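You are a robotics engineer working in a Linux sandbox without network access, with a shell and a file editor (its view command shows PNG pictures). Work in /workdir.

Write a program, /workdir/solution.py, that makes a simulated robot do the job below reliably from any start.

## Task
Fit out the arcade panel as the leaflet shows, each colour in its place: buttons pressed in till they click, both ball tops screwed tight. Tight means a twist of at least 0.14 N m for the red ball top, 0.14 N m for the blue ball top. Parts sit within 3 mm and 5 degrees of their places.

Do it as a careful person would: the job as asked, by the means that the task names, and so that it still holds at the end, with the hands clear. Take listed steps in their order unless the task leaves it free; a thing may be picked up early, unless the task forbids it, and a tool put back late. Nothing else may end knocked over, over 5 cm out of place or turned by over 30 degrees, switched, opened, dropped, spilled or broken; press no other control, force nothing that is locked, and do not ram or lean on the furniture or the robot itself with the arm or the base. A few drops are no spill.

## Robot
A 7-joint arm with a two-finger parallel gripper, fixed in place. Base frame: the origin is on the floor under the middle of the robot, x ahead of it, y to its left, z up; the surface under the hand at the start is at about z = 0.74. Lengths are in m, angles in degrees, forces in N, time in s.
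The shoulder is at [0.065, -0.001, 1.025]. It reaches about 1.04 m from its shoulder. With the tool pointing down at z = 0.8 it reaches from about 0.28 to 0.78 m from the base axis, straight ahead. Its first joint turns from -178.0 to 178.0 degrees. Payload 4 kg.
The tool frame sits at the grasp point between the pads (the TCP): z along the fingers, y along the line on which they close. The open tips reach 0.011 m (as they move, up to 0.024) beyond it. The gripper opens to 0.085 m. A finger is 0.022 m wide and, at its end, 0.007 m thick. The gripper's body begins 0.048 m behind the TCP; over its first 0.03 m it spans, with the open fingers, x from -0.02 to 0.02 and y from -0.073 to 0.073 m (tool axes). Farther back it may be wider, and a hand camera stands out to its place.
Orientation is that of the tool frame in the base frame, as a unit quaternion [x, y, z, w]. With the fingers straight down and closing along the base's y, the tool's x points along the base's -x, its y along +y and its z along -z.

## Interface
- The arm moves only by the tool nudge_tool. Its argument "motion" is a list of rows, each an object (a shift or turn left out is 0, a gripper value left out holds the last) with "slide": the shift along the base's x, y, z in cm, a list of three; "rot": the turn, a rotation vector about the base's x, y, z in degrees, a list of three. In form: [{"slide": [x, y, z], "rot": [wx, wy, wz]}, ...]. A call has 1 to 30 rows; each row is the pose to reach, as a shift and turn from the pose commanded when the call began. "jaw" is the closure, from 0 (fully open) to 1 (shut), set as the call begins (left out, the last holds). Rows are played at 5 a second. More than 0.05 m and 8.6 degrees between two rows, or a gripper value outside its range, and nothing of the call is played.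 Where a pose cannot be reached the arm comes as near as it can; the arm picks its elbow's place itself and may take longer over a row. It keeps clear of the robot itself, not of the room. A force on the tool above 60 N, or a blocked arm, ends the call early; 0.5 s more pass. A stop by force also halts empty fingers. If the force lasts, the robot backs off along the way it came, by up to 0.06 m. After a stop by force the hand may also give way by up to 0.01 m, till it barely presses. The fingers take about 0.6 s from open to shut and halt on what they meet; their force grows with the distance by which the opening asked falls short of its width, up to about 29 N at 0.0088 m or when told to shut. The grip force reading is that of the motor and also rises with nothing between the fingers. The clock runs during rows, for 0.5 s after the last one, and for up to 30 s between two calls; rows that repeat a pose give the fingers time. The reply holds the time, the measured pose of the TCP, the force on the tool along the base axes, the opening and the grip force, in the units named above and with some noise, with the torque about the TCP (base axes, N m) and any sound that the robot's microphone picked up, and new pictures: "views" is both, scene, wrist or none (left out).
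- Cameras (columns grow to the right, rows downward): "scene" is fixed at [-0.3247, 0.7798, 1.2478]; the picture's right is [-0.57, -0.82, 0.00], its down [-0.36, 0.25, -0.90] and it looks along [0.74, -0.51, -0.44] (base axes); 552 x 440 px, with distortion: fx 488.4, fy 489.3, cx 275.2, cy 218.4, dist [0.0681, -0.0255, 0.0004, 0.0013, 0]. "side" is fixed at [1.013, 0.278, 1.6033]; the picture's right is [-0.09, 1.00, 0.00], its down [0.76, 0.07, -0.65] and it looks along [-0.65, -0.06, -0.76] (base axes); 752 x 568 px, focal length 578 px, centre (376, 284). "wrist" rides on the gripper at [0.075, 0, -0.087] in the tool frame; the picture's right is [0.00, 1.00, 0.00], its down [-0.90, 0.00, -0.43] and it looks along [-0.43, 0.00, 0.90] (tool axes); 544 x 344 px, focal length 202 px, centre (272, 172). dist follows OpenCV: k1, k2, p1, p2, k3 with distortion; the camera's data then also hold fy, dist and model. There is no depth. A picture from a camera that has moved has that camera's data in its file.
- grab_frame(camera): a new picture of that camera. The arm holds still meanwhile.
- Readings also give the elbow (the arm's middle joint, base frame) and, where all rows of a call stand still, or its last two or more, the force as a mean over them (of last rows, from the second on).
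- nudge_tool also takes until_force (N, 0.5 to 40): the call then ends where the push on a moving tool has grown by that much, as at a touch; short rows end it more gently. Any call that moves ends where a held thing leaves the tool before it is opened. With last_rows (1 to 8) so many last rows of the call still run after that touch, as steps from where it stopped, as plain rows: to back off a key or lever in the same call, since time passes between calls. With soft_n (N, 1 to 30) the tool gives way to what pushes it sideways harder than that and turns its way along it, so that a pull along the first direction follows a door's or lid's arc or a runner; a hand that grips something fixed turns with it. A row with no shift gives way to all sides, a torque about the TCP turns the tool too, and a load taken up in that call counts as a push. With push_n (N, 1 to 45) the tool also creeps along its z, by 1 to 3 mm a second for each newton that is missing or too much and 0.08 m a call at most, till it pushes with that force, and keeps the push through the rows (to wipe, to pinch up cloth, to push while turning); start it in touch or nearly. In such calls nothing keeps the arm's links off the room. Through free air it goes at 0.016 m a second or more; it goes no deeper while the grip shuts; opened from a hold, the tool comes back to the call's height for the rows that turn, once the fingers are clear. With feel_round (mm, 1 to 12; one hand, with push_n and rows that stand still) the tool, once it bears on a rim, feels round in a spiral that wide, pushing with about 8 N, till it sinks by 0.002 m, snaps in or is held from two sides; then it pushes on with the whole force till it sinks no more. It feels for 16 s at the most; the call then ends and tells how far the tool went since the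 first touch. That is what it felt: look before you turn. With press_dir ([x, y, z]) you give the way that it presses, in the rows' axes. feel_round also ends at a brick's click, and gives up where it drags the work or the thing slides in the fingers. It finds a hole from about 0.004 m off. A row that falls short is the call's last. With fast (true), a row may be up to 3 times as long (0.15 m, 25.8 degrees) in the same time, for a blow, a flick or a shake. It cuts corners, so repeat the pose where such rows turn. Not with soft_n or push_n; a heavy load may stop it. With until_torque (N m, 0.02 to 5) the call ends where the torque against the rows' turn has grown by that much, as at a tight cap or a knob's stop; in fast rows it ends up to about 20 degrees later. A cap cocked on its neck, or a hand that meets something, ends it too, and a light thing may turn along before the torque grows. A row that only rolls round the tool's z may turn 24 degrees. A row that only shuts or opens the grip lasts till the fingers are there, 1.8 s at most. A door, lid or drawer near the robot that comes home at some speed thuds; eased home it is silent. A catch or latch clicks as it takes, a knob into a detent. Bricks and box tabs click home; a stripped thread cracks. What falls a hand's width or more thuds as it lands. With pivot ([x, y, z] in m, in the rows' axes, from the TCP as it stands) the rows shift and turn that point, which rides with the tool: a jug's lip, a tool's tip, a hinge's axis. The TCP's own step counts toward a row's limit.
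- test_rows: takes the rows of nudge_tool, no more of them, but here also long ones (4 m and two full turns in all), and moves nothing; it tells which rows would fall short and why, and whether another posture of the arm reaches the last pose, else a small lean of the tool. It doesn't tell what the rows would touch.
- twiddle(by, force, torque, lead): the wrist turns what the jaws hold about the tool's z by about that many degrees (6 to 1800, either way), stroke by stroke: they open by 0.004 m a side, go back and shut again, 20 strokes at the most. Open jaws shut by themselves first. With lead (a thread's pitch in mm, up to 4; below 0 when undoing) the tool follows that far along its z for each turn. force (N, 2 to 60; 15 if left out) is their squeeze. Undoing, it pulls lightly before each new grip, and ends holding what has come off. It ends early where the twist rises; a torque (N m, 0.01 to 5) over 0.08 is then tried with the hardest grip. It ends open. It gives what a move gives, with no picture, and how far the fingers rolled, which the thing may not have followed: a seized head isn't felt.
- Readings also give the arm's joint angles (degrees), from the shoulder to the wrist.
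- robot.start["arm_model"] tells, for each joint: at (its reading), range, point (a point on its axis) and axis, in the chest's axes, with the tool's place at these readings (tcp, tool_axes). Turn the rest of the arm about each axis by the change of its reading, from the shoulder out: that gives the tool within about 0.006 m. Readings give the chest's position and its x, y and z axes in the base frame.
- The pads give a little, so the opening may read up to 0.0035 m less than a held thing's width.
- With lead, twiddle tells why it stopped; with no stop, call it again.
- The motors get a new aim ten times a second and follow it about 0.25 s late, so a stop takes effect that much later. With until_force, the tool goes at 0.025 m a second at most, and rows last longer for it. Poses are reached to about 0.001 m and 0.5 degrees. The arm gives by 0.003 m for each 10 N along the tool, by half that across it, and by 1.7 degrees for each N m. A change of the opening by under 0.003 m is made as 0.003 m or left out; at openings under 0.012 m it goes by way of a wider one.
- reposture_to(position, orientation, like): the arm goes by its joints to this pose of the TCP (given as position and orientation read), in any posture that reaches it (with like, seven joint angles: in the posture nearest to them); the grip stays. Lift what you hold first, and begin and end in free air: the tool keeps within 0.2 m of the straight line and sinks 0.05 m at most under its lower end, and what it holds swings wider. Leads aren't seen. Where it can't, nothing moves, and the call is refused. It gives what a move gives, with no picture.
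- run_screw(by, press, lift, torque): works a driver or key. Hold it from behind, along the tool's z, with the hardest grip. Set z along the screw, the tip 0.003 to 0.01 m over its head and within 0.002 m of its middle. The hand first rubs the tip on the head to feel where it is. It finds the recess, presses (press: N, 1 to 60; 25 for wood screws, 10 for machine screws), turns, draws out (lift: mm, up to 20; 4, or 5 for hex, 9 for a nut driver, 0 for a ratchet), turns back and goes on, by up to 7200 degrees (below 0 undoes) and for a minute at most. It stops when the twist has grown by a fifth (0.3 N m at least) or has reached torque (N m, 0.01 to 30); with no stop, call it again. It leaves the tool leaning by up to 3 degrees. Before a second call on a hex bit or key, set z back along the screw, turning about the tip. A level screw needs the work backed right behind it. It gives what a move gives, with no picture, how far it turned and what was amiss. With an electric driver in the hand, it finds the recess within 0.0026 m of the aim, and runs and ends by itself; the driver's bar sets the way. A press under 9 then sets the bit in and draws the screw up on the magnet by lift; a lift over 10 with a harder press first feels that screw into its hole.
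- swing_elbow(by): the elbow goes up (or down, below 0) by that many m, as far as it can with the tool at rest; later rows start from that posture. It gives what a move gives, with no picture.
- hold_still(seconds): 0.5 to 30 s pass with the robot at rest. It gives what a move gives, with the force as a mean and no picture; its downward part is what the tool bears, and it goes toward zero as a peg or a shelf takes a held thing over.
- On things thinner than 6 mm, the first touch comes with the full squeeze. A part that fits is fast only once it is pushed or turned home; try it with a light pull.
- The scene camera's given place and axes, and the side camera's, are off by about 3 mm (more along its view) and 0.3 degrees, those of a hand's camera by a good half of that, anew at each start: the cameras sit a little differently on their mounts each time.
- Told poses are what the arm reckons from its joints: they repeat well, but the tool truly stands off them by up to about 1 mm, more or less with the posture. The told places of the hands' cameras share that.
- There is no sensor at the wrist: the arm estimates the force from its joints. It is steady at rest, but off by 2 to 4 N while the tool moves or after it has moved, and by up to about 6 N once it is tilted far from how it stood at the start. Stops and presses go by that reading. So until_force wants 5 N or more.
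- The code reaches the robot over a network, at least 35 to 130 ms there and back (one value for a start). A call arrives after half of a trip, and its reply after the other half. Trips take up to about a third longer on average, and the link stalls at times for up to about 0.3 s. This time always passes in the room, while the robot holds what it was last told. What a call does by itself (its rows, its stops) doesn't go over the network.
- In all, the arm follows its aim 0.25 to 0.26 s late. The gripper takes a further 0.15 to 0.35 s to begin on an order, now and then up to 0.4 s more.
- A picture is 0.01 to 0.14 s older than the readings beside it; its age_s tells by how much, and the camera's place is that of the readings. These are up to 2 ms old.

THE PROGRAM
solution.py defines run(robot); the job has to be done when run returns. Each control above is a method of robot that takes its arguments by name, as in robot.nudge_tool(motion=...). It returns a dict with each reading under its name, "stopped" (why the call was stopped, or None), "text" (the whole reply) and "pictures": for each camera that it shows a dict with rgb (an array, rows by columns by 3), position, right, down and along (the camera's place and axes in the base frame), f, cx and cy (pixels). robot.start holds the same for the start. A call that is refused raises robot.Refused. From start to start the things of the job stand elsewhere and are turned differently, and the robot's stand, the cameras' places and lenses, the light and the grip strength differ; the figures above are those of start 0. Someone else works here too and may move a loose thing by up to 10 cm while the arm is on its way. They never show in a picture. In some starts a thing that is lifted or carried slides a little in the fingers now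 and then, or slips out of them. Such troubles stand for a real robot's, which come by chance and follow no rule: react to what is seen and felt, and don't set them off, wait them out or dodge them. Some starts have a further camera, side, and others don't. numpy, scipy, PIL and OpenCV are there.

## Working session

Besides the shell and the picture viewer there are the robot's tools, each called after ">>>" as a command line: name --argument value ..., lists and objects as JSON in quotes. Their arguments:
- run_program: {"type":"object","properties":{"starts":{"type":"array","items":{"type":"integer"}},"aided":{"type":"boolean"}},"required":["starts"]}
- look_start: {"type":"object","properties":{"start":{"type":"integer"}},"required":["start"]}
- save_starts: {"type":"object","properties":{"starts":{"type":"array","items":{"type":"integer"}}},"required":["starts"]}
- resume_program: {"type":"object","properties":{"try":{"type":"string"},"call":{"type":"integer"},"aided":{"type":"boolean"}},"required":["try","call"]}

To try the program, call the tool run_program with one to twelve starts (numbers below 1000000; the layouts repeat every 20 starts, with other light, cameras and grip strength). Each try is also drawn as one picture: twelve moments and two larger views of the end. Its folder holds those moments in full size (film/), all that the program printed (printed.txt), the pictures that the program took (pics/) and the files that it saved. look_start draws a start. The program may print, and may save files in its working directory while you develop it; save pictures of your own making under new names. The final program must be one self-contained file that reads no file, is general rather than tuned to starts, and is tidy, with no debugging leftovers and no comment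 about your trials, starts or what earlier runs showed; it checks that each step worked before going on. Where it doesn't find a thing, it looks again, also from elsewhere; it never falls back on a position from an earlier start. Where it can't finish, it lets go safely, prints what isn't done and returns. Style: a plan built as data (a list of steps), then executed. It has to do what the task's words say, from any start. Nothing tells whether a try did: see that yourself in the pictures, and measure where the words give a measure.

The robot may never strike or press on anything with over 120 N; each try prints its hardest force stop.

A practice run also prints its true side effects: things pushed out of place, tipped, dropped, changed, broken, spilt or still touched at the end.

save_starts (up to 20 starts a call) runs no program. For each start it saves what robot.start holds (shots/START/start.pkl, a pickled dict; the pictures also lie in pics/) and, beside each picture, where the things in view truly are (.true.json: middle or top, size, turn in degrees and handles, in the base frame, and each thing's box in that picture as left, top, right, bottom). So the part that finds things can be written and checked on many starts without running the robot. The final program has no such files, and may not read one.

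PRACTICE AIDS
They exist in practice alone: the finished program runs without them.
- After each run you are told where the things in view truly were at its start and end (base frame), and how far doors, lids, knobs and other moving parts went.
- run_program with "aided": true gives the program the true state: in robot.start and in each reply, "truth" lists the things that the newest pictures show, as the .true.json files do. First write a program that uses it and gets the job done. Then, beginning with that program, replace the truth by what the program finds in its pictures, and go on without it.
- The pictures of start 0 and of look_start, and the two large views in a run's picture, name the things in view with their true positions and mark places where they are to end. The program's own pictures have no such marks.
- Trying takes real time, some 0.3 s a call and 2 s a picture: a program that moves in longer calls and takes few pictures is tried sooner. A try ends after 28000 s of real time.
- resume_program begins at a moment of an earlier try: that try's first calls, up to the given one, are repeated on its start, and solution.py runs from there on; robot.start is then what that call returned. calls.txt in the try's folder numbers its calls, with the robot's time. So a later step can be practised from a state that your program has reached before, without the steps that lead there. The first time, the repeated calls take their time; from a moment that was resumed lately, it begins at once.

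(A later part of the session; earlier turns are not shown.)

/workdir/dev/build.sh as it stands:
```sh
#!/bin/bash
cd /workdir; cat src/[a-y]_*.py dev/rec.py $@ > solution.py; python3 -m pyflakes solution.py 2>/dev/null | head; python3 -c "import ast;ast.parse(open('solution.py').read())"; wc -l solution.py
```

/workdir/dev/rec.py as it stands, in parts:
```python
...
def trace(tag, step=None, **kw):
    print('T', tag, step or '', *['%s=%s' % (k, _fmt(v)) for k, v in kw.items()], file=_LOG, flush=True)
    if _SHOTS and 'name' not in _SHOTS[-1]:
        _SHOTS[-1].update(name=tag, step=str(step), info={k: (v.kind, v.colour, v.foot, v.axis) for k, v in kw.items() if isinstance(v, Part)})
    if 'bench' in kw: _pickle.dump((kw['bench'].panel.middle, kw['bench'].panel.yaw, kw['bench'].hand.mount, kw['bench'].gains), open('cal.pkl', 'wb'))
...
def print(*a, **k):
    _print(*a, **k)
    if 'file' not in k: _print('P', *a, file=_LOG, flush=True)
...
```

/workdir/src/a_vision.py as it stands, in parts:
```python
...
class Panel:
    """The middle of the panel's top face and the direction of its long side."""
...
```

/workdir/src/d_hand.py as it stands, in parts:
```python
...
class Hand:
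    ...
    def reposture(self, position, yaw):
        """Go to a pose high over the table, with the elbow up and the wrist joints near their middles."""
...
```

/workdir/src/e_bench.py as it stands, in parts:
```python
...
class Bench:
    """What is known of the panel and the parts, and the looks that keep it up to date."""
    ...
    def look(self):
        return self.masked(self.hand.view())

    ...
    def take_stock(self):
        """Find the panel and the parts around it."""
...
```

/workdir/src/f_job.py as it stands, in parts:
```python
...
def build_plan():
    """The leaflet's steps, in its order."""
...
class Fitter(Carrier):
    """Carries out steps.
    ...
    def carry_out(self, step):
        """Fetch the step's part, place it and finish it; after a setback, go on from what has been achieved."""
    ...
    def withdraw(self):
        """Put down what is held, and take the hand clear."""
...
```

>>> run_program --starts '[4012,4113,4214,4315,4416,4517,4618,4719,4820,4921,5022,5123]'

```text
start 4012: the program ran to its end; ended at 865 s after 517 calls; force stops 0; side effects: none; picture: runs/021_start4012/film.png
truly, at the start (base frame, m): shaft sleeve middle [0.275, 0.316, 0.778], turned 45.0 degrees; dust disc middle [0.228, 0.362, 0.774], turned 45.0 degrees; shaft sleeve middle [0.401, 0.19, 0.778], turned 45.0 degrees; dust disc middle [0.447, 0.143, 0.774], turned 45.0 degrees; red arcade button middle [0.65, 0.141, 0.771], turned 45.0 degrees; yellow arcade button middle [0.551, 0.042, 0.771], turned 45.0 degrees; green arcade button middle [0.601, -0.007, 0.771], turned 45.0 degrees; blue arcade button middle [0.338, 0.253, 0.771], turned 45.0 degrees; white arcade button middle [0.65, 0.042, 0.771], turned 45.0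 degrees; purple arcade button middle [0.077, 0.516, 0.771], turned 45.0 degrees; green arcade button middle [0.176, 0.615, 0.771], turned 45.0 degrees; white arcade button middle [0.176, 0.516, 0.771], turned 45.0 degrees; red arcade button middle [0.127, 0.565, 0.771], turned 45.0 degrees; yellow arcade button middle [0.127, 0.466, 0.771], turned 45.0 degrees; purple arcade button middle [0.7, 0.092, 0.771], turned 45.0 degrees; blue arcade button middle [0.601, 0.092, 0.771], turned 45.0 degrees
truly, at the end (base frame, m): shaft sleeve middle [0.303, 0.493, 0.842], turned 45.0 degrees; dust disc middle [0.302, 0.494, 0.828], turned 45.0 degrees; shaft sleeve middle [0.472, 0.324, 0.842], turned 45.0 degrees; dust disc middle [0.472, 0.324, 0.828], turned 45.0 degrees; red arcade button middle [0.595, 0.229, 0.823], turned 28.0 degrees; yellow arcade button middle [0.502, 0.254, 0.823], turned 45.0 degrees; green arcade button middle [0.531, 0.284, 0.823], turned 45.0 degrees; blue arcade button middle [0.332, 0.424, 0.823], turned 45.0 degrees; white arcade button middle [0.57, 0.263, 0.823], turned 0.0 degrees; purple arcade button middle [0.396, 0.369, 0.823], turned 78.0 degrees; green arcade button middle [0.425, 0.399, 0.823], turned 104.0 degrees; white arcade button middle [0.37, 0.403, 0.823], turned 58.0 degrees; red arcade button middle [0.362, 0.454, 0.823], turned 45.0 degrees; yellow arcade button middle [0.4, 0.433, 0.823], turned 0.0 degrees; purple arcade button middle [0.54, 0.233, 0.823], turned 15.0 degrees; blue arcade button middle [0.565, 0.199, 0.823], turned 56.0 degrees
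the ball top resists a twist of 0.61 N m
the ball top resists a twist of 0.67 N m

start 4113: the program ran to its end; ended at 954 s after 579 calls; force stops 0; side effects: none; picture: runs/021_start4113/film.png
truly, at the start (base frame, m): shaft sleeve middle [0.275, 0.316, 0.778], turned 45.0 degrees; dust disc middle [0.228, 0.362, 0.774], turned 45.0 degrees; shaft sleeve middle [0.401, 0.19, 0.778], turned 45.0 degrees; dust disc middle [0.447, 0.143, 0.774], turned 45.0 degrees; red arcade button middle [0.65, 0.141, 0.771], turned 45.0 degrees; yellow arcade button middle [0.551, 0.042, 0.771], turned 45.0 degrees; green arcade button middle [0.601, -0.008, 0.771], turned 45.0 degrees; blue arcade button middle [0.338, 0.253, 0.771], turned 45.0 degrees; white arcade button middle [0.65, 0.042, 0.771], turned 45.0 degrees; purple arcade button middle [0.078, 0.516, 0.771], turned 45.0 degrees; green arcade button middle [0.177, 0.615, 0.771], turned 45.0 degrees; white arcade button middle [0.177, 0.516, 0.771], turned 45.0 degrees; red arcade button middle [0.127, 0.565, 0.771], turned 45.0 degrees; yellow arcade button middle [0.127, 0.466, 0.771], turned 45.0 degrees; purple arcade button middle [0.7, 0.091, 0.771], turned 45.0 degrees; blue arcade button middle [0.601, 0.091, 0.771], turned 45.0 degrees
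truly, at the end (base frame, m): shaft sleeve middle [0.302, 0.493, 0.842], turned 44.0 degrees; dust disc middle [0.302, 0.493, 0.828], turned 90.0 degrees; shaft sleeve middle [0.472, 0.324, 0.842], turned 45.0 degrees; dust disc middle [0.473, 0.324, 0.828], turned 45.0 degrees; red arcade button middle [0.595, 0.229, 0.823], turned 49.0 degrees; yellow arcade button middle [0.502, 0.254, 0.823], turned 11.0 degrees; green arcade button middle [0.531, 0.284, 0.823], turned 79.0 degrees; blue arcade button middle [0.332, 0.424, 0.823], turned 45.0 degrees; white arcade button middle [0.57, 0.263, 0.823], turned 0.0 degrees; purple arcade button middle [0.396, 0.369, 0.823], turned 75.0 degrees; green arcade button middle [0.425, 0.398, 0.823], turned 105.0 degrees; white arcade button middle [0.37, 0.403, 0.823], turned 60.0 degrees; red arcade button middle [0.362, 0.454, 0.823], turned 56.0 degrees; yellow arcade button middle [0.4, 0.432, 0.823], turned 1.0 degrees; purple arcade button middle [0.54, 0.233, 0.823], turned 15.0 degrees; blue arcade button middle [0.565, 0.199, 0.823], turned 56.0 degrees
green button at player 2 back 1: the part is no longer where it was
the ball top resists a twist of 0.31 N m
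blue ball at player 2 stick: the ball top is off the middle of the fingers
the ball top resists a twist of 0.40 N m

start 4214: the program ran to its end; ended at 842 s after 526 calls; force stops 0; side effects: none; picture: runs/021_start4214/film.png
truly, at the start (base frame, m): shaft sleeve middle [0.275, 0.316, 0.778], turned 45.0 degrees; dust disc middle [0.228, 0.362, 0.774], turned 45.0 degrees; shaft sleeve middle [0.401, 0.19, 0.778], turned 45.0 degrees; dust disc middle [0.447, 0.143, 0.774], turned 45.0 degrees; red arcade button middle [0.65, 0.141, 0.771], turned 45.0 degrees; yellow arcade button middle [0.551, 0.042, 0.771], turned 45.0 degrees; green arcade button middle [0.601, -0.008, 0.771], turned 45.0 degrees; blue arcade button middle [0.338, 0.253, 0.771], turned 45.0 degrees; white arcade button middle [0.65, 0.042, 0.771], turned 45.0 degrees; purple arcade button middle [0.078, 0.516, 0.771], turned 45.0 degrees; green arcade button middle [0.177, 0.615, 0.771], turned 45.0 degrees; white arcade button middle [0.177, 0.516, 0.771], turned 45.0 degrees; red arcade button middle [0.127, 0.565, 0.771], turned 45.0 degrees; yellow arcade button middle [0.127, 0.466, 0.771], turned 45.0 degrees; purple arcade button middle [0.7, 0.091, 0.771], turned 45.0 degrees; blue arcade button middle [0.601, 0.091, 0.771], turned 45.0 degrees
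truly, at the end (base frame, m): shaft sleeve middle [0.303, 0.493, 0.842], turned 45.0 degrees; dust disc middle [0.302, 0.493, 0.828], turned 90.0 degrees; shaft sleeve middle [0.472, 0.323, 0.842], turned 71.0 degrees; dust disc middle [0.472, 0.324, 0.828], turned 45.0 degrees; red arcade button middle [0.595, 0.229, 0.823], turned 48.0 degrees; yellow arcade button middle [0.502, 0.254, 0.823], turned 45.0 degrees; green arcade button middle [0.532, 0.284, 0.823], turned 45.0 degrees; blue arcade button middle [0.332, 0.424, 0.823], turned 45.0 degrees; white arcade button middle [0.57, 0.263, 0.823], turned 0.0 degrees; purple arcade button middle [0.396, 0.369, 0.823], turned 86.0 degrees; green arcade button middle [0.425, 0.398, 0.823], turned 105.0 degrees; white arcade button middle [0.37, 0.403, 0.823], turned 71.0 degrees; red arcade button middle [0.362, 0.454, 0.823], turned 45.0 degrees; yellow arcade button middle [0.4, 0.432, 0.823], turned 0.0 degrees; purple arcade button middle [0.54, 0.233, 0.823], turned 12.0 degrees; blue arcade button middle [0.565, 0.199, 0.823], turned 56.0 degrees
the ball top resists a twist of 0.54 N m
the ball top resists a twist of 0.46 N m

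start 4315: the program ran to its end; ended at 867 s after 527 calls; force stops 0; side effects: none; picture: runs/021_start4315/film.png
truly, at the start (base frame, m): shaft sleeve middle [0.275, 0.316, 0.778], turned 45.0 degrees; dust disc middle [0.228, 0.362, 0.774], turned 45.0 degrees; shaft sleeve middle [0.401, 0.19, 0.778], turned 45.0 degrees; dust disc middle [0.447, 0.143, 0.774], turned 45.0 degrees; red arcade button middle [0.65, 0.141, 0.771], turned 45.0 degrees; yellow arcade button middle [0.551, 0.042, 0.771], turned 45.0 degrees; green arcade button middle [0.601, -0.008, 0.771], turned 45.0 degrees; blue arcade button middle [0.338, 0.253, 0.771], turned 45.0 degrees; white arcade button middle [0.65, 0.042, 0.771], turned 45.0 degrees; purple arcade button middle [0.078, 0.516, 0.771], turned 45.0 degrees; green arcade button middle [0.177, 0.615, 0.771], turned 45.0 degrees; white arcade button middle [0.177, 0.516, 0.771], turned 45.0 degrees; red arcade button middle [0.127, 0.565, 0.771], turned 45.0 degrees; yellow arcade button middle [0.127, 0.466, 0.771], turned 45.0 degrees; purple arcade button middle [0.7, 0.091, 0.771], turned 45.0 degrees; blue arcade button middle [0.601, 0.091, 0.771], turned 45.0 degrees
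truly, at the end (base frame, m): shaft sleeve middle [0.303, 0.493, 0.842], turned 45.0 degrees; dust disc middle [0.303, 0.493, 0.828], turned 45.0 degrees; shaft sleeve middle [0.473, 0.323, 0.842], turned 44.0 degrees; dust disc middle [0.472, 0.323, 0.828], turned 45.0 degrees; red arcade button middle [0.595, 0.228, 0.823], turned 27.0 degrees; yellow arcade button middle [0.502, 0.254, 0.823], turned 45.0 degrees; green arcade button middle [0.532, 0.284, 0.823], turned 45.0 degrees; blue arcade button middle [0.332, 0.424, 0.823], turned 45.0 degrees; white arcade button middle [0.57, 0.262, 0.823], turned 0.0 degrees; purple arcade button middle [0.396, 0.369, 0.823], turned 75.0 degrees; green arcade button middle [0.426, 0.398, 0.823], turned 105.0 degrees; white arcade button middle [0.371, 0.402, 0.823], turned 70.0 degrees; red arcade button middle [0.362, 0.453, 0.823], turned 45.0 degrees; yellow arcade button middle [0.4, 0.432, 0.823], turned 0.0 degrees; purple arcade button middle [0.54, 0.233, 0.823], turned 15.0 degrees; blue arcade button middle [0.566, 0.199, 0.823], turned 56.0 degrees
the ball top resists a twist of 0.41 N m
the ball top resists a twist of 0.44 N m

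start 4416: the program ran to its end; ended at 845 s after 526 calls; force stops 0; side effects: none; picture: runs/021_start4416/film.png
truly, at the start (base frame, m): shaft sleeve middle [0.275, 0.316, 0.778], turned 45.0 degrees; dust disc middle [0.228, 0.362, 0.774], turned 45.0 degrees; shaft sleeve middle [0.401, 0.19, 0.778], turned 45.0 degrees; dust disc middle [0.447, 0.143, 0.774], turned 45.0 degrees; red arcade button middle [0.65, 0.141, 0.771], turned 45.0 degrees; yellow arcade button middle [0.551, 0.042, 0.771], turned 45.0 degrees; green arcade button middle [0.601, -0.008, 0.771], turned 45.0 degrees; blue arcade button middle [0.338, 0.253, 0.771], turned 45.0 degrees; white arcade button middle [0.65, 0.042, 0.771], turned 45.0 degrees; purple arcade button middle [0.078, 0.516, 0.771], turned 45.0 degrees; green arcade button middle [0.177, 0.615, 0.771], turned 45.0 degrees; white arcade button middle [0.177, 0.516, 0.771], turned 45.0 degrees; red arcade button middle [0.127, 0.565, 0.771], turned 45.0 degrees; yellow arcade button middle [0.127, 0.466, 0.771], turned 45.0 degrees; purple arcade button middle [0.7, 0.091, 0.771], turned 45.0 degrees; blue arcade button middle [0.601, 0.091, 0.771], turned 45.0 degrees
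truly, at the end (base frame, m): shaft sleeve middle [0.303, 0.493, 0.842], turned 45.0 degrees; dust disc middle [0.303, 0.493, 0.828], turned 45.0 degrees; shaft sleeve middle [0.472, 0.323, 0.842], turned 45.0 degrees; dust disc middle [0.473, 0.324, 0.828], turned 45.0 degrees; red arcade button middle [0.595, 0.229, 0.823], turned 48.0 degrees; yellow arcade button middle [0.502, 0.254, 0.823], turned 45.0 degrees; green arcade button middle [0.531, 0.284, 0.823], turned 45.0 degrees; blue arcade button middle [0.332, 0.424, 0.823], turned 45.0 degrees; white arcade button middle [0.57, 0.263, 0.823], turned 0.0 degrees; purple arcade button middle [0.396, 0.369, 0.823], turned 76.0 degrees; green arcade button middle [0.425, 0.398, 0.823], turned 105.0 degrees; white arcade button middle [0.37, 0.403, 0.823], turned 60.0 degrees; red arcade button middle [0.362, 0.454, 0.823], turned 45.0 degrees; yellow arcade button middle [0.4, 0.432, 0.823], turned 0.0 degrees; purple arcade button middle [0.54, 0.233, 0.823], turned 15.0 degrees; blue arcade button middle [0.565, 0.199, 0.823], turned 56.0 degrees
the ball top resists a twist of 0.48 N m
the ball top resists a twist of 0.35 N m

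start 4517: the program ran to its end; ended at 852 s after 535 calls; force stops 0; side effects: none; picture: runs/021_start4517/film.png
truly, at the start (base frame, m): shaft sleeve middle [0.275, 0.316, 0.778], turned 45.0 degrees; dust disc middle [0.228, 0.362, 0.774], turned 45.0 degrees; shaft sleeve middle [0.401, 0.19, 0.778], turned 45.0 degrees; dust disc middle [0.447, 0.143, 0.774], turned 45.0 degrees; red arcade button middle [0.65, 0.141, 0.771], turned 45.0 degrees; yellow arcade button middle [0.551, 0.042, 0.771], turned 45.0 degrees; green arcade button middle [0.601, -0.008, 0.771], turned 45.0 degrees; blue arcade button middle [0.338, 0.253, 0.771], turned 45.0 degrees; white arcade button middle [0.65, 0.042, 0.771], turned 45.0 degrees; purple arcade button middle [0.078, 0.516, 0.771], turned 45.0 degrees; green arcade button middle [0.177, 0.615, 0.771], turned 45.0 degrees; white arcade button middle [0.177, 0.516, 0.771], turned 45.0 degrees; red arcade button middle [0.127, 0.565, 0.771], turned 45.0 degrees; yellow arcade button middle [0.127, 0.466, 0.771], turned 45.0 degrees; purple arcade button middle [0.7, 0.091, 0.771], turned 45.0 degrees; blue arcade button middle [0.601, 0.091, 0.771], turned 45.0 degrees
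truly, at the end (base frame, m): shaft sleeve middle [0.302, 0.493, 0.842], turned 44.0 degrees; dust disc middle [0.302, 0.492, 0.828], turned 90.0 degrees; shaft sleeve middle [0.472, 0.323, 0.842], turned 45.0 degrees; dust disc middle [0.472, 0.323, 0.828], turned 45.0 degrees; red arcade button middle [0.595, 0.228, 0.823], turned 28.0 degrees; yellow arcade button middle [0.502, 0.254, 0.823], turned 34.0 degrees; green arcade button middle [0.531, 0.284, 0.823], turned 45.0 degrees; blue arcade button middle [0.332, 0.424, 0.823], turned 44.0 degrees; white arcade button middle [0.57, 0.262, 0.823], turned 0.0 degrees; purple arcade button middle [0.396, 0.368, 0.823], turned 56.0 degrees; green arcade button middle [0.425, 0.398, 0.823], turned 104.0 degrees; white arcade button middle [0.37, 0.402, 0.823], turned 60.0 degrees; red arcade button middle [0.362, 0.453, 0.823], turned 45.0 degrees; yellow arcade button middle [0.4, 0.432, 0.823], turned 0.0 degrees; purple arcade button middle [0.54, 0.233, 0.823], turned 12.0 degrees; blue arcade button middle [0.565, 0.199, 0.823], turned 56.0 degrees
purple button at player 1 front 3: the part is no longer where it was
the ball top resists a twist of 0.67 N m
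the ball top resists a twist of 0.64 N m

start 4618: the program ran to its end; ended at 901 s after 557 calls; force stops 0; side effects: none; picture: runs/021_start4618/film.png
truly, at the start (base frame, m): shaft sleeve middle [0.275, 0.316, 0.778], turned 45.0 degrees; dust disc middle [0.228, 0.362, 0.774], turned 45.0 degrees; shaft sleeve middle [0.401, 0.19, 0.778], turned 45.0 degrees; dust disc middle [0.447, 0.143, 0.774], turned 45.0 degrees; red arcade button middle [0.65, 0.141, 0.771], turned 45.0 degrees; yellow arcade button middle [0.551, 0.042, 0.771], turned 45.0 degrees; green arcade button middle [0.601, -0.008, 0.771], turned 45.0 degrees; blue arcade button middle [0.338, 0.253, 0.771], turned 45.0 degrees; white arcade button middle [0.65, 0.042, 0.771], turned 45.0 degrees; purple arcade button middle [0.078, 0.516, 0.771], turned 45.0 degrees; green arcade button middle [0.177, 0.615, 0.771], turned 45.0 degrees; white arcade button middle [0.177, 0.516, 0.771], turned 45.0 degrees; red arcade button middle [0.127, 0.565, 0.771], turned 45.0 degrees; yellow arcade button middle [0.127, 0.466, 0.771], turned 45.0 degrees; purple arcade button middle [0.7, 0.091, 0.771], turned 45.0 degrees; blue arcade button middle [0.601, 0.091, 0.771], turned 45.0 degrees
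truly, at the end (base frame, m): shaft sleeve middle [0.302, 0.493, 0.842], turned 45.0 degrees; dust disc middle [0.302, 0.493, 0.828], turned 90.0 degrees; shaft sleeve middle [0.472, 0.323, 0.842], turned 45.0 degrees; dust disc middle [0.472, 0.324, 0.828], turned 45.0 degrees; red arcade button middle [0.595, 0.229, 0.823], turned 27.0 degrees; yellow arcade button middle [0.502, 0.254, 0.823], turned 45.0 degrees; green arcade button middle [0.531, 0.284, 0.823], turned 45.0 degrees; blue arcade button middle [0.332, 0.424, 0.823], turned 33.0 degrees; white arcade button middle [0.57, 0.263, 0.823], turned 0.0 degrees; purple arcade button middle [0.396, 0.369, 0.823], turned 76.0 degrees; green arcade button middle [0.425, 0.398, 0.823], turned 71.0 degrees; white arcade button middle [0.37, 0.403, 0.823], turned 60.0 degrees; red arcade button middle [0.362, 0.454, 0.823], turned 45.0 degrees; yellow arcade button middle [0.4, 0.432, 0.823], turned 0.0 degrees; purple arcade button middle [0.54, 0.233, 0.823], turned 15.0 degrees; blue arcade button middle [0.565, 0.199, 0.823], turned 56.0 degrees
green button at player 1 back 3: a move ended early (stopped in row 3: the held thing left the tool)
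green button at player 1 back 3: the part has dropped
the ball top resists a twist of 0.64 N m
the ball top resists a twist of 0.70 N m

start 4719: the program ran to its end; ended at 840 s after 528 calls; force stops 0; side effects: none; picture: runs/021_start4719/film.png
truly, at the start (base frame, m): shaft sleeve middle [0.275, 0.316, 0.778], turned 45.0 degrees; dust disc middle [0.228, 0.362, 0.774], turned 45.0 degrees; shaft sleeve middle [0.401, 0.19, 0.778], turned 45.0 degrees; dust disc middle [0.447, 0.143, 0.774], turned 45.0 degrees; red arcade button middle [0.65, 0.141, 0.771], turned 45.0 degrees; yellow arcade button middle [0.551, 0.042, 0.771], turned 45.0 degrees; green arcade button middle [0.601, -0.007, 0.771], turned 45.0 degrees; blue arcade button middle [0.338, 0.253, 0.771], turned 45.0 degrees; white arcade button middle [0.65, 0.042, 0.771], turned 45.0 degrees; purple arcade button middle [0.077, 0.516, 0.771], turned 45.0 degrees; green arcade button middle [0.176, 0.615, 0.771], turned 45.0 degrees; white arcade button middle [0.176, 0.516, 0.771], turned 45.0 degrees; red arcade button middle [0.127, 0.565, 0.771], turned 45.0 degrees; yellow arcade button middle [0.127, 0.466, 0.771], turned 45.0 degrees; purple arcade button middle [0.7, 0.092, 0.771], turned 45.0 degrees; blue arcade button middle [0.601, 0.092, 0.771], turned 45.0 degrees
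truly, at the end (base frame, m): shaft sleeve middle [0.302, 0.493, 0.842], turned 40.0 degrees; dust disc middle [0.302, 0.493, 0.828], turned 90.0 degrees; shaft sleeve middle [0.472, 0.324, 0.842], turned 45.0 degrees; dust disc middle [0.473, 0.324, 0.828], turned 45.0 degrees; red arcade button middle [0.595, 0.229, 0.823], turned 49.0 degrees; yellow arcade button middle [0.502, 0.254, 0.823], turned 56.0 degrees; green arcade button middle [0.531, 0.284, 0.823], turned 45.0 degrees; blue arcade button middle [0.332, 0.424, 0.823], turned 45.0 degrees; white arcade button middle [0.57, 0.263, 0.823], turned 0.0 degrees; purple arcade button middle [0.396, 0.369, 0.823], turned 75.0 degrees; green arcade button middle [0.425, 0.399, 0.823], turned 105.0 degrees; white arcade button middle [0.37, 0.403, 0.823], turned 58.0 degrees; red arcade button middle [0.362, 0.454, 0.823], turned 45.0 degrees; yellow arcade button middle [0.4, 0.433, 0.823], turned 11.0 degrees; purple arcade button middle [0.54, 0.233, 0.823], turned 15.0 degrees; blue arcade button middle [0.565, 0.199, 0.823], turned 56.0 degrees
the ball top resists a twist of 0.57 N m
the ball top resists a twist of 0.64 N m

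start 4820: the program ran to its end; ended at 853 s after 508 calls; force stops 0; side effects: none; picture: runs/021_start4820/film.png
truly, at the start (base frame, m): shaft sleeve middle [0.275, 0.316, 0.778], turned 45.0 degrees; dust disc middle [0.228, 0.362, 0.774], turned 45.0 degrees; shaft sleeve middle [0.401, 0.19, 0.778], turned 45.0 degrees; dust disc middle [0.447, 0.143, 0.774], turned 45.0 degrees; red arcade button middle [0.65, 0.141, 0.771], turned 45.0 degrees; yellow arcade button middle [0.551, 0.042, 0.771], turned 45.0 degrees; green arcade button middle [0.601, -0.007, 0.771], turned 45.0 degrees; blue arcade button middle [0.338, 0.253, 0.771], turned 45.0 degrees; white arcade button middle [0.65, 0.042, 0.771], turned 45.0 degrees; purple arcade button middle [0.077, 0.516, 0.771], turned 45.0 degrees; green arcade button middle [0.176, 0.615, 0.771], turned 45.0 degrees; white arcade button middle [0.176, 0.516, 0.771], turned 45.0 degrees; red arcade button middle [0.127, 0.565, 0.771], turned 45.0 degrees; yellow arcade button middle [0.127, 0.466, 0.771], turned 45.0 degrees; purple arcade button middle [0.7, 0.092, 0.771], turned 45.0 degrees; blue arcade button middle [0.601, 0.092, 0.771], turned 45.0 degrees
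truly, at the end (base frame, m): shaft sleeve middle [0.302, 0.493, 0.842], turned 59.0 degrees; dust disc middle [0.301, 0.493, 0.828], turned 89.0 degrees; shaft sleeve middle [0.472, 0.323, 0.842], turned 51.0 degrees; dust disc middle [0.471, 0.324, 0.828], turned 90.0 degrees; red arcade button middle [0.595, 0.229, 0.823], turned 27.0 degrees; yellow arcade button middle [0.502, 0.254, 0.823], turned 45.0 degrees; green arcade button middle [0.531, 0.284, 0.823], turned 45.0 degrees; blue arcade button middle [0.332, 0.423, 0.823], turned 45.0 degrees; white arcade button middle [0.569, 0.263, 0.823], turned -11.0 degrees; purple arcade button middle [0.395, 0.368, 0.823], turned 75.0 degrees; green arcade button middle [0.425, 0.398, 0.823], turned 102.0 degrees; white arcade button middle [0.37, 0.402, 0.823], turned 60.0 degrees; red arcade button middle [0.361, 0.453, 0.823], turned 57.0 degrees; yellow arcade button middle [0.399, 0.432, 0.823], turned 0.0 degrees; purple arcade button middle [0.54, 0.233, 0.823], turned 15.0 degrees; blue arcade button middle [0.565, 0.199, 0.823], turned 57.0 degrees
the ball top resists a twist of 0.71 N m
the ball top resists a twist of 0.62 N m

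start 4921: the program ran to its end; ended at 843 s after 516 calls; force stops 0; side effects: none; picture: runs/021_start4921/film.png
truly, at the start (base frame, m): shaft sleeve middle [0.275, 0.316, 0.778], turned 45.0 degrees; dust disc middle [0.228, 0.362, 0.774], turned 45.0 degrees; shaft sleeve middle [0.401, 0.19, 0.778], turned 45.0 degrees; dust disc middle [0.447, 0.143, 0.774], turned 45.0 degrees; red arcade button middle [0.65, 0.141, 0.771], turned 45.0 degrees; yellow arcade button middle [0.551, 0.042, 0.771], turned 45.0 degrees; green arcade button middle [0.601, -0.008, 0.771], turned 45.0 degrees; blue arcade button middle [0.338, 0.253, 0.771], turned 45.0 degrees; white arcade button middle [0.65, 0.042, 0.771], turned 45.0 degrees; purple arcade button middle [0.078, 0.516, 0.771], turned 45.0 degrees; green arcade button middle [0.177, 0.615, 0.771], turned 45.0 degrees; white arcade button middle [0.177, 0.516, 0.771], turned 45.0 degrees; red arcade button middle [0.127, 0.565, 0.771], turned 45.0 degrees; yellow arcade button middle [0.127, 0.466, 0.771], turned 45.0 degrees; purple arcade button middle [0.7, 0.091, 0.771], turned 45.0 degrees; blue arcade button middle [0.601, 0.091, 0.771], turned 45.0 degrees
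truly, at the end (base frame, m): shaft sleeve middle [0.303, 0.493, 0.842], turned 45.0 degrees; dust disc middle [0.302, 0.494, 0.828], turned 45.0 degrees; shaft sleeve middle [0.472, 0.323, 0.842], turned 45.0 degrees; dust disc middle [0.472, 0.323, 0.828], turned 45.0 degrees; red arcade button middle [0.595, 0.229, 0.823], turned 27.0 degrees; yellow arcade button middle [0.502, 0.254, 0.823], turned 45.0 degrees; green arcade button middle [0.531, 0.284, 0.823], turned 45.0 degrees; blue arcade button middle [0.332, 0.424, 0.823], turned 45.0 degrees; white arcade button middle [0.57, 0.263, 0.823], turned 0.0 degrees; purple arcade button middle [0.396, 0.369, 0.823], turned 75.0 degrees; green arcade button middle [0.425, 0.398, 0.823], turned 103.0 degrees; white arcade button middle [0.37, 0.403, 0.823], turned 60.0 degrees; red arcade button middle [0.362, 0.454, 0.823], turned 45.0 degrees; yellow arcade button middle [0.4, 0.432, 0.823], turned 0.0 degrees; purple arcade button middle [0.54, 0.233, 0.823], turned 15.0 degrees; blue arcade button middle [0.565, 0.199, 0.823], turned 56.0 degrees
the ball top resists a twist of 0.70 N m
the ball top resists a twist of 0.72 N m

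start 5022: the program ran to its end; ended at 908 s after 542 calls; force stops 0; side effects: none; picture: runs/021_start5022/film.png
truly, at the start (base frame, m): shaft sleeve middle [0.275, 0.316, 0.778], turned 45.0 degrees; dust disc middle [0.228, 0.362, 0.774], turned 45.0 degrees; shaft sleeve middle [0.401, 0.19, 0.778], turned 45.0 degrees; dust disc middle [0.447, 0.143, 0.774], turned 45.0 degrees; red arcade button middle [0.65, 0.141, 0.771], turned 45.0 degrees; yellow arcade button middle [0.551, 0.042, 0.771], turned 45.0 degrees; green arcade button middle [0.601, -0.008, 0.771], turned 45.0 degrees; blue arcade button middle [0.338, 0.253, 0.771], turned 45.0 degrees; white arcade button middle [0.65, 0.042, 0.771], turned 45.0 degrees; purple arcade button middle [0.078, 0.516, 0.771], turned 45.0 degrees; green arcade button middle [0.177, 0.615, 0.771], turned 45.0 degrees; white arcade button middle [0.177, 0.516, 0.771], turned 45.0 degrees; red arcade button middle [0.127, 0.565, 0.771], turned 45.0 degrees; yellow arcade button middle [0.127, 0.466, 0.771], turned 45.0 degrees; purple arcade button middle [0.7, 0.091, 0.771], turned 45.0 degrees; blue arcade button middle [0.601, 0.091, 0.771], turned 45.0 degrees
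truly, at the end (base frame, m): shaft sleeve middle [0.303, 0.493, 0.842], turned 45.0 degrees; dust disc middle [0.303, 0.493, 0.828], turned 75.0 degrees; shaft sleeve middle [0.472, 0.324, 0.842], turned 45.0 degrees; dust disc middle [0.472, 0.324, 0.828], turned 45.0 degrees; red arcade button middle [0.595, 0.229, 0.823], turned 49.0 degrees; yellow arcade button middle [0.502, 0.254, 0.823], turned 45.0 degrees; green arcade button middle [0.531, 0.284, 0.823], turned 45.0 degrees; blue arcade button middle [0.332, 0.424, 0.823], turned 45.0 degrees; white arcade button middle [0.57, 0.263, 0.823], turned 0.0 degrees; purple arcade button middle [0.396, 0.369, 0.823], turned 75.0 degrees; green arcade button middle [0.425, 0.398, 0.823], turned 105.0 degrees; white arcade button middle [0.37, 0.403, 0.823], turned 60.0 degrees; red arcade button middle [0.362, 0.454, 0.823], turned 56.0 degrees; yellow arcade button middle [0.4, 0.432, 0.823], turned 0.0 degrees; purple arcade button middle [0.54, 0.233, 0.823], turned 15.0 degrees; blue arcade button middle [0.565, 0.199, 0.823], turned 56.0 degrees
the ball top resists a twist of 0.61 N m
the ball top resists a twist of 0.63 N m

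start 5123: the program ran to its end; ended at 822 s after 473 calls; force stops 0; side effects: none; picture: runs/021_start5123/film.png
truly, at the start (base frame, m): shaft sleeve middle [0.275, 0.316, 0.778], turned 45.0 degrees; dust disc middle [0.228, 0.362, 0.774], turned 45.0 degrees; shaft sleeve middle [0.401, 0.19, 0.778], turned 45.0 degrees; dust disc middle [0.447, 0.143, 0.774], turned 45.0 degrees; red arcade button middle [0.65, 0.141, 0.771], turned 45.0 degrees; yellow arcade button middle [0.551, 0.042, 0.771], turned 45.0 degrees; green arcade button middle [0.601, -0.008, 0.771], turned 45.0 degrees; blue arcade button middle [0.338, 0.253, 0.771], turned 45.0 degrees; white arcade button middle [0.65, 0.042, 0.771], turned 45.0 degrees; purple arcade button middle [0.078, 0.516, 0.771], turned 45.0 degrees; green arcade button middle [0.177, 0.615, 0.771], turned 45.0 degrees; white arcade button middle [0.177, 0.516, 0.771], turned 45.0 degrees; red arcade button middle [0.127, 0.565, 0.771], turned 45.0 degrees; yellow arcade button middle [0.127, 0.466, 0.771], turned 45.0 degrees; purple arcade button middle [0.7, 0.091, 0.771], turned 45.0 degrees; blue arcade button middle [0.601, 0.091, 0.771], turned 45.0 degrees
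truly, at the end (base frame, m): shaft sleeve middle [0.275, 0.316, 0.778], turned 45.0 degrees; dust disc middle [0.228, 0.362, 0.774], turned 45.0 degrees; shaft sleeve middle [0.401, 0.19, 0.778], turned 45.0 degrees; dust disc middle [0.447, 0.143, 0.774], turned 45.0 degrees; red arcade button middle [0.595, 0.229, 0.823], turned 50.0 degrees; yellow arcade button middle [0.502, 0.254, 0.823], turned 45.0 degrees; green arcade button middle [0.531, 0.284, 0.823], turned 45.0 degrees; blue arcade button middle [0.331, 0.423, 0.823], turned 45.0 degrees; white arcade button middle [0.569, 0.263, 0.823], turned 0.0 degrees; purple arcade button middle [0.395, 0.368, 0.823], turned 76.0 degrees; green arcade button middle [0.425, 0.398, 0.823], turned 105.0 degrees; white arcade button middle [0.37, 0.402, 0.823], turned 59.0 degrees; red arcade button middle [0.361, 0.453, 0.823], turned 45.0 degrees; yellow arcade button middle [0.399, 0.432, 0.823], turned 0.0 degrees; purple arcade button middle [0.54, 0.233, 0.823], turned 15.0 degrees; blue arcade button middle [0.565, 0.199, 0.823], turned 56.0 degrees
orange button at start: a move ended early (stopped in row 6: the held thing left the tool)
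orange button at start: the part has dropped
orange button at start: the fingers met something on the way down
orange button at start: the fingers met something on the way down
orange button at start: the fingers met something on the way down
orange button at start: the fingers met something on the way down
orange button at start: the fingers met something on the way down
orange button at start: the fingers met something on the way down
orange button at start: the fingers met something on the way down
orange button at start: the fingers met something on the way down
orange button at start: the fingers met something on the way down
orange button at start: the fingers met something on the way down
stopped: the orange button at start could not be fitted
not done: orange button at start, black sleeve at player 1 stick, black sleeve at player 2 stick, black disc at player 1 stick, black disc at player 2 stick, red ball at player 1 stick, blue ball at player 2 stick
```

View /workdir/runs/021_start5123/film.png

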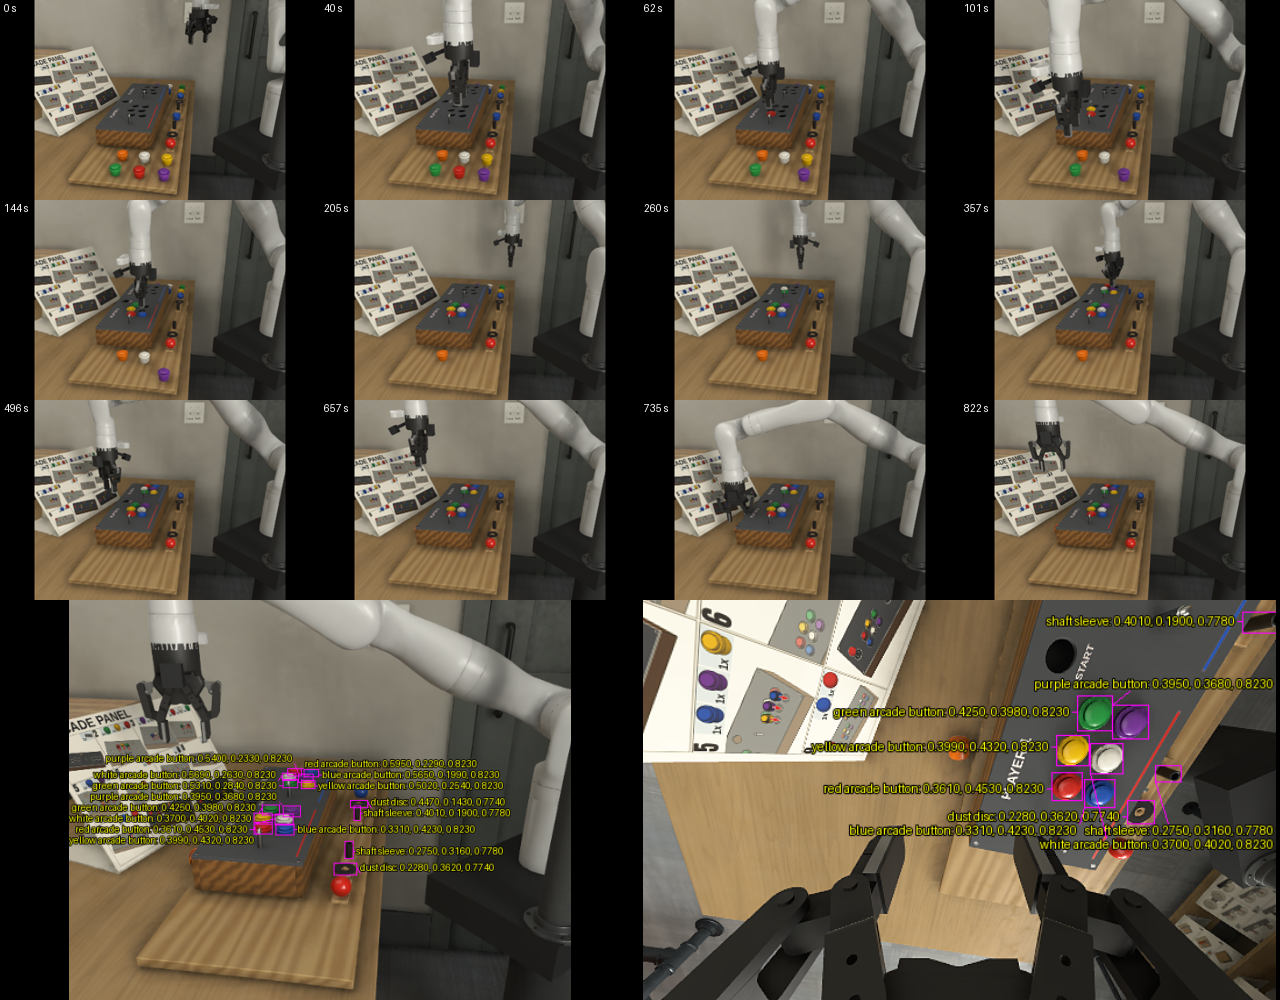

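```bash
cd /workdir; ls runs/021_start5123/pics | tail -5; ls runs/021_start5123/pics | wc -l; sed -n '285,330p' runs/021_start5123/calls.txt | cut -c1-170
```

```text
512_wrist.png
515_wrist.json
515_wrist.png
521_wrist.json
521_wrist.png
232
285 404.7 s nudge_tool
286 406.4 s nudge_tool
287 407.7 s nudge_tool
288 409.1 s nudge_tool
289 409.1 s grab_frame
290 413.5 s nudge_tool
291 414.5 s nudge_tool
292 414.5 s grab_frame
293 418.8 s nudge_tool
294 419.8 s nudge_tool
295 419.8 s grab_frame
296 424.1 s nudge_tool
297 425.0 s nudge_tool
298 425.1 s grab_frame
299 433.4 s nudge_tool
300 435.6 s nudge_tool
301 435.6 s grab_frame
302 437.1 s nudge_tool
303 442.5 s nudge_tool
304 443.8 s nudge_tool
305 446.7 s nudge_tool
306 446.8 s grab_frame
307 451.2 s nudge_tool
308 452.2 s nudge_tool
309 452.2 s grab_frame
310 456.6 s nudge_tool
311 457.5 s nudge_tool
312 457.6 s grab_frame
313 461.8 s nudge_tool
314 462.7 s nudge_tool
315 462.8 s grab_frame
316 468.2 s nudge_tool
317 475.1 s reposture_to
318 476.1 s nudge_tool
319 478.7 s nudge_tool
320 480.4 s nudge_tool
321 480.4 s grab_frame
322 481.9 s nudge_tool
323 487.3 s nudge_tool
324 488.6 s nudge_tool
325 491.6 s nudge_tool
326 491.6 s grab_frame
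327 496.1 s nudge_tool
328 497.1 s nudge_tool
329 497.1 s grab_frame
330 501.4 s nudge_tool
```

```bash
cd /workdir; sed -n '268,286p' runs/021_start5123/calls.txt | tr '\n' ';'; cat > dev/x6.py <<'EOF'

# experiment: go on from a moment at which N steps are done and the next part is lost
def _run(robot):
    N = 12
    bench = Bench(robot); fitter = Fitter(bench); hand = bench.hand
    plan = build_plan()
    lost = hand.position
    bench.done = plan[:N]
    bench.panel = Panel(_O + _M.T @ np.array([0, 0.157, 0.07]), -45.0)
    def find_panel():
        hand.reposture(bench.overview, bench.home_yaw)
        return bench.look()
    bench.find_panel = find_panel
    bench.take_stock(); trace("stock", None, bench=bench)
    fitter.missing_at = lost
    try: fitter.carry_out(plan[N])
    except Impasse as e: print('IMPASSE', e)
    finally: fitter.withdraw()
EOF
dev/build.sh dev/x6.py
```

```text
268 377.7 s nudge_tool;269 379.4 s nudge_tool;270 380.6 s nudge_tool;271 381.3 s nudge_tool;272 382.6 s nudge_tool;273 384.1 s nudge_tool;274 386.4 s nudge_tool;275 388.9 s nudge_tool;276 393.2 s nudge_tool;277 393.3 s grab_frame;278 396.2 s nudge_tool;279 397.6 s nudge_tool;280 397.6 s grab_frame;281 399.9 s nudge_tool;282 399.9 s grab_frame;283 401.3 s nudge_tool;284 403.2 s nudge_tool;285 404.7 s nudge_tool;286 406.4 s nudge_tool;1634 solution.py
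```

>>> resume_program --try "021_start5123" --call 285

```text
start 5123: the program crashed; ended at 447 s after 36 calls; force stops 0; side effects: button start is still touched; picture: runs/022_start5123/film.png
truly, at the start (base frame, m): shaft sleeve middle [0.275, 0.316, 0.778], turned 45.0 degrees; dust disc middle [0.228, 0.362, 0.774], turned 45.0 degrees; shaft sleeve middle [0.401, 0.19, 0.778], turned 45.0 degrees; dust disc middle [0.447, 0.143, 0.774], turned 45.0 degrees; red arcade button middle [0.65, 0.141, 0.771], turned 45.0 degrees; yellow arcade button middle [0.551, 0.042, 0.771], turned 45.0 degrees; green arcade button middle [0.601, -0.008, 0.771], turned 45.0 degrees; blue arcade button middle [0.338, 0.253, 0.771], turned 45.0 degrees; white arcade button middle [0.65, 0.042, 0.771], turned 45.0 degrees; purple arcade button middle [0.078, 0.516, 0.771], turned 45.0 degrees; green arcade button middle [0.177, 0.615, 0.771], turned 45.0 degrees; white arcade button middle [0.177, 0.516, 0.771], turned 45.0 degrees; red arcade button middle [0.127, 0.565, 0.771], turned 45.0 degrees; yellow arcade button middle [0.127, 0.466, 0.771], turned 45.0 degrees; purple arcade button middle [0.7, 0.091, 0.771], turned 45.0 degrees; blue arcade button middle [0.601, 0.091, 0.771], turned 45.0 degrees
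truly, at the end (base frame, m): shaft sleeve middle [0.275, 0.316, 0.778], turned 45.0 degrees; dust disc middle [0.228, 0.362, 0.774], turned 45.0 degrees; shaft sleeve middle [0.401, 0.19, 0.778], turned 45.0 degrees; dust disc middle [0.447, 0.143, 0.774], turned 45.0 degrees; red arcade button middle [0.595, 0.229, 0.823], turned 50.0 degrees; yellow arcade button middle [0.502, 0.254, 0.823], turned 45.0 degrees; green arcade button middle [0.532, 0.284, 0.823], turned 45.0 degrees; blue arcade button middle [0.332, 0.424, 0.823], turned 45.0 degrees; white arcade button middle [0.57, 0.263, 0.823], turned 0.0 degrees; purple arcade button middle [0.396, 0.369, 0.823], turned 76.0 degrees; green arcade button middle [0.425, 0.398, 0.823], turned 105.0 degrees; white arcade button middle [0.37, 0.403, 0.823], turned 59.0 degrees; red arcade button middle [0.362, 0.454, 0.823], turned 45.0 degrees; yellow arcade button middle [0.4, 0.432, 0.823], turned 0.0 degrees; purple arcade button middle [0.54, 0.233, 0.823], turned 15.0 degrees; blue arcade button middle [0.565, 0.199, 0.823], turned 56.0 degrees
the panel's top was not felt where it was seen; looking again
the panel's top was not felt where it was seen; looking again
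the panel's top was not felt where it was seen; looking again
wall 68 cpu 1
Traceback (most recent call last):
  File "solution.py", line 1613, in run
    try: _run(_Rec(robot))
         ~~~~^^^^^^^^^^^^^
  File "solution.py", line 1630, in _run
    bench.take_stock(); trace("stock", None, bench=bench)
    ~~~~~~~~~~~~~~~~^^
  File "solution.py", line 963, in take_stock
    raise Impasse("the panel could not be measured")
<run_path>.Impasse: the panel could not be measured
```

>>> resume_program --try "021_start5123" --call 287

```text
start 5123: the program crashed; ended at 454 s after 36 calls; force stops 0; side effects: button start is still touched; picture: runs/023_start5123/film.png
truly, at the start (base frame, m): shaft sleeve middle [0.275, 0.316, 0.778], turned 45.0 degrees; dust disc middle [0.228, 0.362, 0.774], turned 45.0 degrees; shaft sleeve middle [0.401, 0.19, 0.778], turned 45.0 degrees; dust disc middle [0.447, 0.143, 0.774], turned 45.0 degrees; red arcade button middle [0.65, 0.141, 0.771], turned 45.0 degrees; yellow arcade button middle [0.551, 0.042, 0.771], turned 45.0 degrees; green arcade button middle [0.601, -0.008, 0.771], turned 45.0 degrees; blue arcade button middle [0.338, 0.253, 0.771], turned 45.0 degrees; white arcade button middle [0.65, 0.042, 0.771], turned 45.0 degrees; purple arcade button middle [0.078, 0.516, 0.771], turned 45.0 degrees; green arcade button middle [0.177, 0.615, 0.771], turned 45.0 degrees; white arcade button middle [0.177, 0.516, 0.771], turned 45.0 degrees; red arcade button middle [0.127, 0.565, 0.771], turned 45.0 degrees; yellow arcade button middle [0.127, 0.466, 0.771], turned 45.0 degrees; purple arcade button middle [0.7, 0.091, 0.771], turned 45.0 degrees; blue arcade button middle [0.601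, 0.091, 0.771], turned 45.0 degrees
truly, at the end (base frame, m): shaft sleeve middle [0.275, 0.316, 0.778], turned 45.0 degrees; dust disc middle [0.228, 0.362, 0.774], turned 45.0 degrees; shaft sleeve middle [0.401, 0.19, 0.778], turned 45.0 degrees; dust disc middle [0.447, 0.143, 0.774], turned 45.0 degrees; red arcade button middle [0.595, 0.229, 0.823], turned 50.0 degrees; yellow arcade button middle [0.502, 0.254, 0.823], turned 45.0 degrees; green arcade button middle [0.532, 0.284, 0.823], turned 45.0 degrees; blue arcade button middle [0.332, 0.424, 0.823], turned 45.0 degrees; white arcade button middle [0.57, 0.263, 0.823], turned 0.0 degrees; purple arcade button middle [0.396, 0.369, 0.823], turned 76.0 degrees; green arcade button middle [0.425, 0.398, 0.823], turned 105.0 degrees; white arcade button middle [0.37, 0.403, 0.823], turned 59.0 degrees; red arcade button middle [0.362, 0.454, 0.823], turned 45.0 degrees; yellow arcade button middle [0.4, 0.432, 0.823], turned 0.0 degrees; purple arcade button middle [0.54, 0.233, 0.823], turned 15.0 degrees; blue arcade button middle [0.565, 0.199, 0.823], turned 56.0 degrees
the panel's top was not felt where it was seen; looking again
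the panel's top was not felt where it was seen; looking again
the panel's top was not felt where it was seen; looking again
wall 68 cpu 1
Traceback (most recent call last):
  File "solution.py", line 1613, in run
    try: _run(_Rec(robot))
         ~~~~^^^^^^^^^^^^^
  File "solution.py", line 1630, in _run
    bench.take_stock(); trace("stock", None, bench=bench)
    ~~~~~~~~~~~~~~~~^^
  File "solution.py", line 963, in take_stock
    raise Impasse("the panel could not be measured")
<run_path>.Impasse: the panel could not be measured
```

```bash
cd /workdir; ls runs/021_start5123/pics | grep png | tr '\n' ' ' | sed 's/_wrist.png//g'; cat runs/021_start5123/pics/521_wrist.json | head -c 600; cat dev/mont.py
```

```text
000_scene.png 000_side.png 000 001 005 014 017 019 021 024 026 029 032 035 038 044 056 060 062 068 080 084 086 092 104 108 110 116 127 131 133 139 150 153 156 161 173 176 178 184 195 198 200 206 218 222 227 230 233 236 241 252 255 257 263 273 277 279 284 295 298 300 305 316 320 322 329 332 336 339 342 348 351 354 357 364 369 373 376 379 382 388 391 394 397 404 409 412 415 419 422 427 430 434 437 443 449 452 455 458 461 467 470 473 476 482 488 491 494 497 500 506 509 512 515 521 {"position": [0.4934, 0.5254, 1.0073], "right": [-0.5319, -0.8469, 0.003], "down": [-0.7654, 0.4822, 0.4262], "along": [-0.3623, 0.2244, -0.9047], "f": 202.3, "cx": 272.0, "cy": 172.0, "age_s": 0.044}import sys,cv2,numpy as np
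def mont(files,out,scale=1.8,cols=2,crop=None):
    ims=[]
    for f in files:
        im=cv2.imread(f) if isinstance(f,str) else f
        if crop: im=im[crop[1]:crop[3],crop[0]:crop[2]]
        im=cv2.resize(im,None,fx=scale,fy=scale,interpolation=cv2.INTER_CUBIC)
        if isinstance(f,str): cv2.putText(im,f.split('/')[-1],(5,18),0,0.55,(0,255,255),1)
        ims.append(im)
    H=max(i.shape[0] for i in ims);W=max(i.shape[1] for i in ims)
    ims=[cv2.copyMakeBorder(i,0,H-i.shape[0],0,W-i.shape[1],0) for i in ims]
    while len(ims)%cols: ims.append(np.zeros_like(ims[0]))
    cv2.imwrite(out,np.vstack([np.hstack(ims[i:i+cols]) for i in range(0,len(ims),cols)]))
if __name__=='__main__':
    out,scale,cols=sys.argv[1],float(sys.argv[2]),int(sys.argv[3])
    fs=sys.argv[4:];crop=None
    if ',' in fs[0]: crop=list(map(int,fs[0].split(',')));fs=fs[1:]
    mont(fs,out,scale,cols,crop)
```

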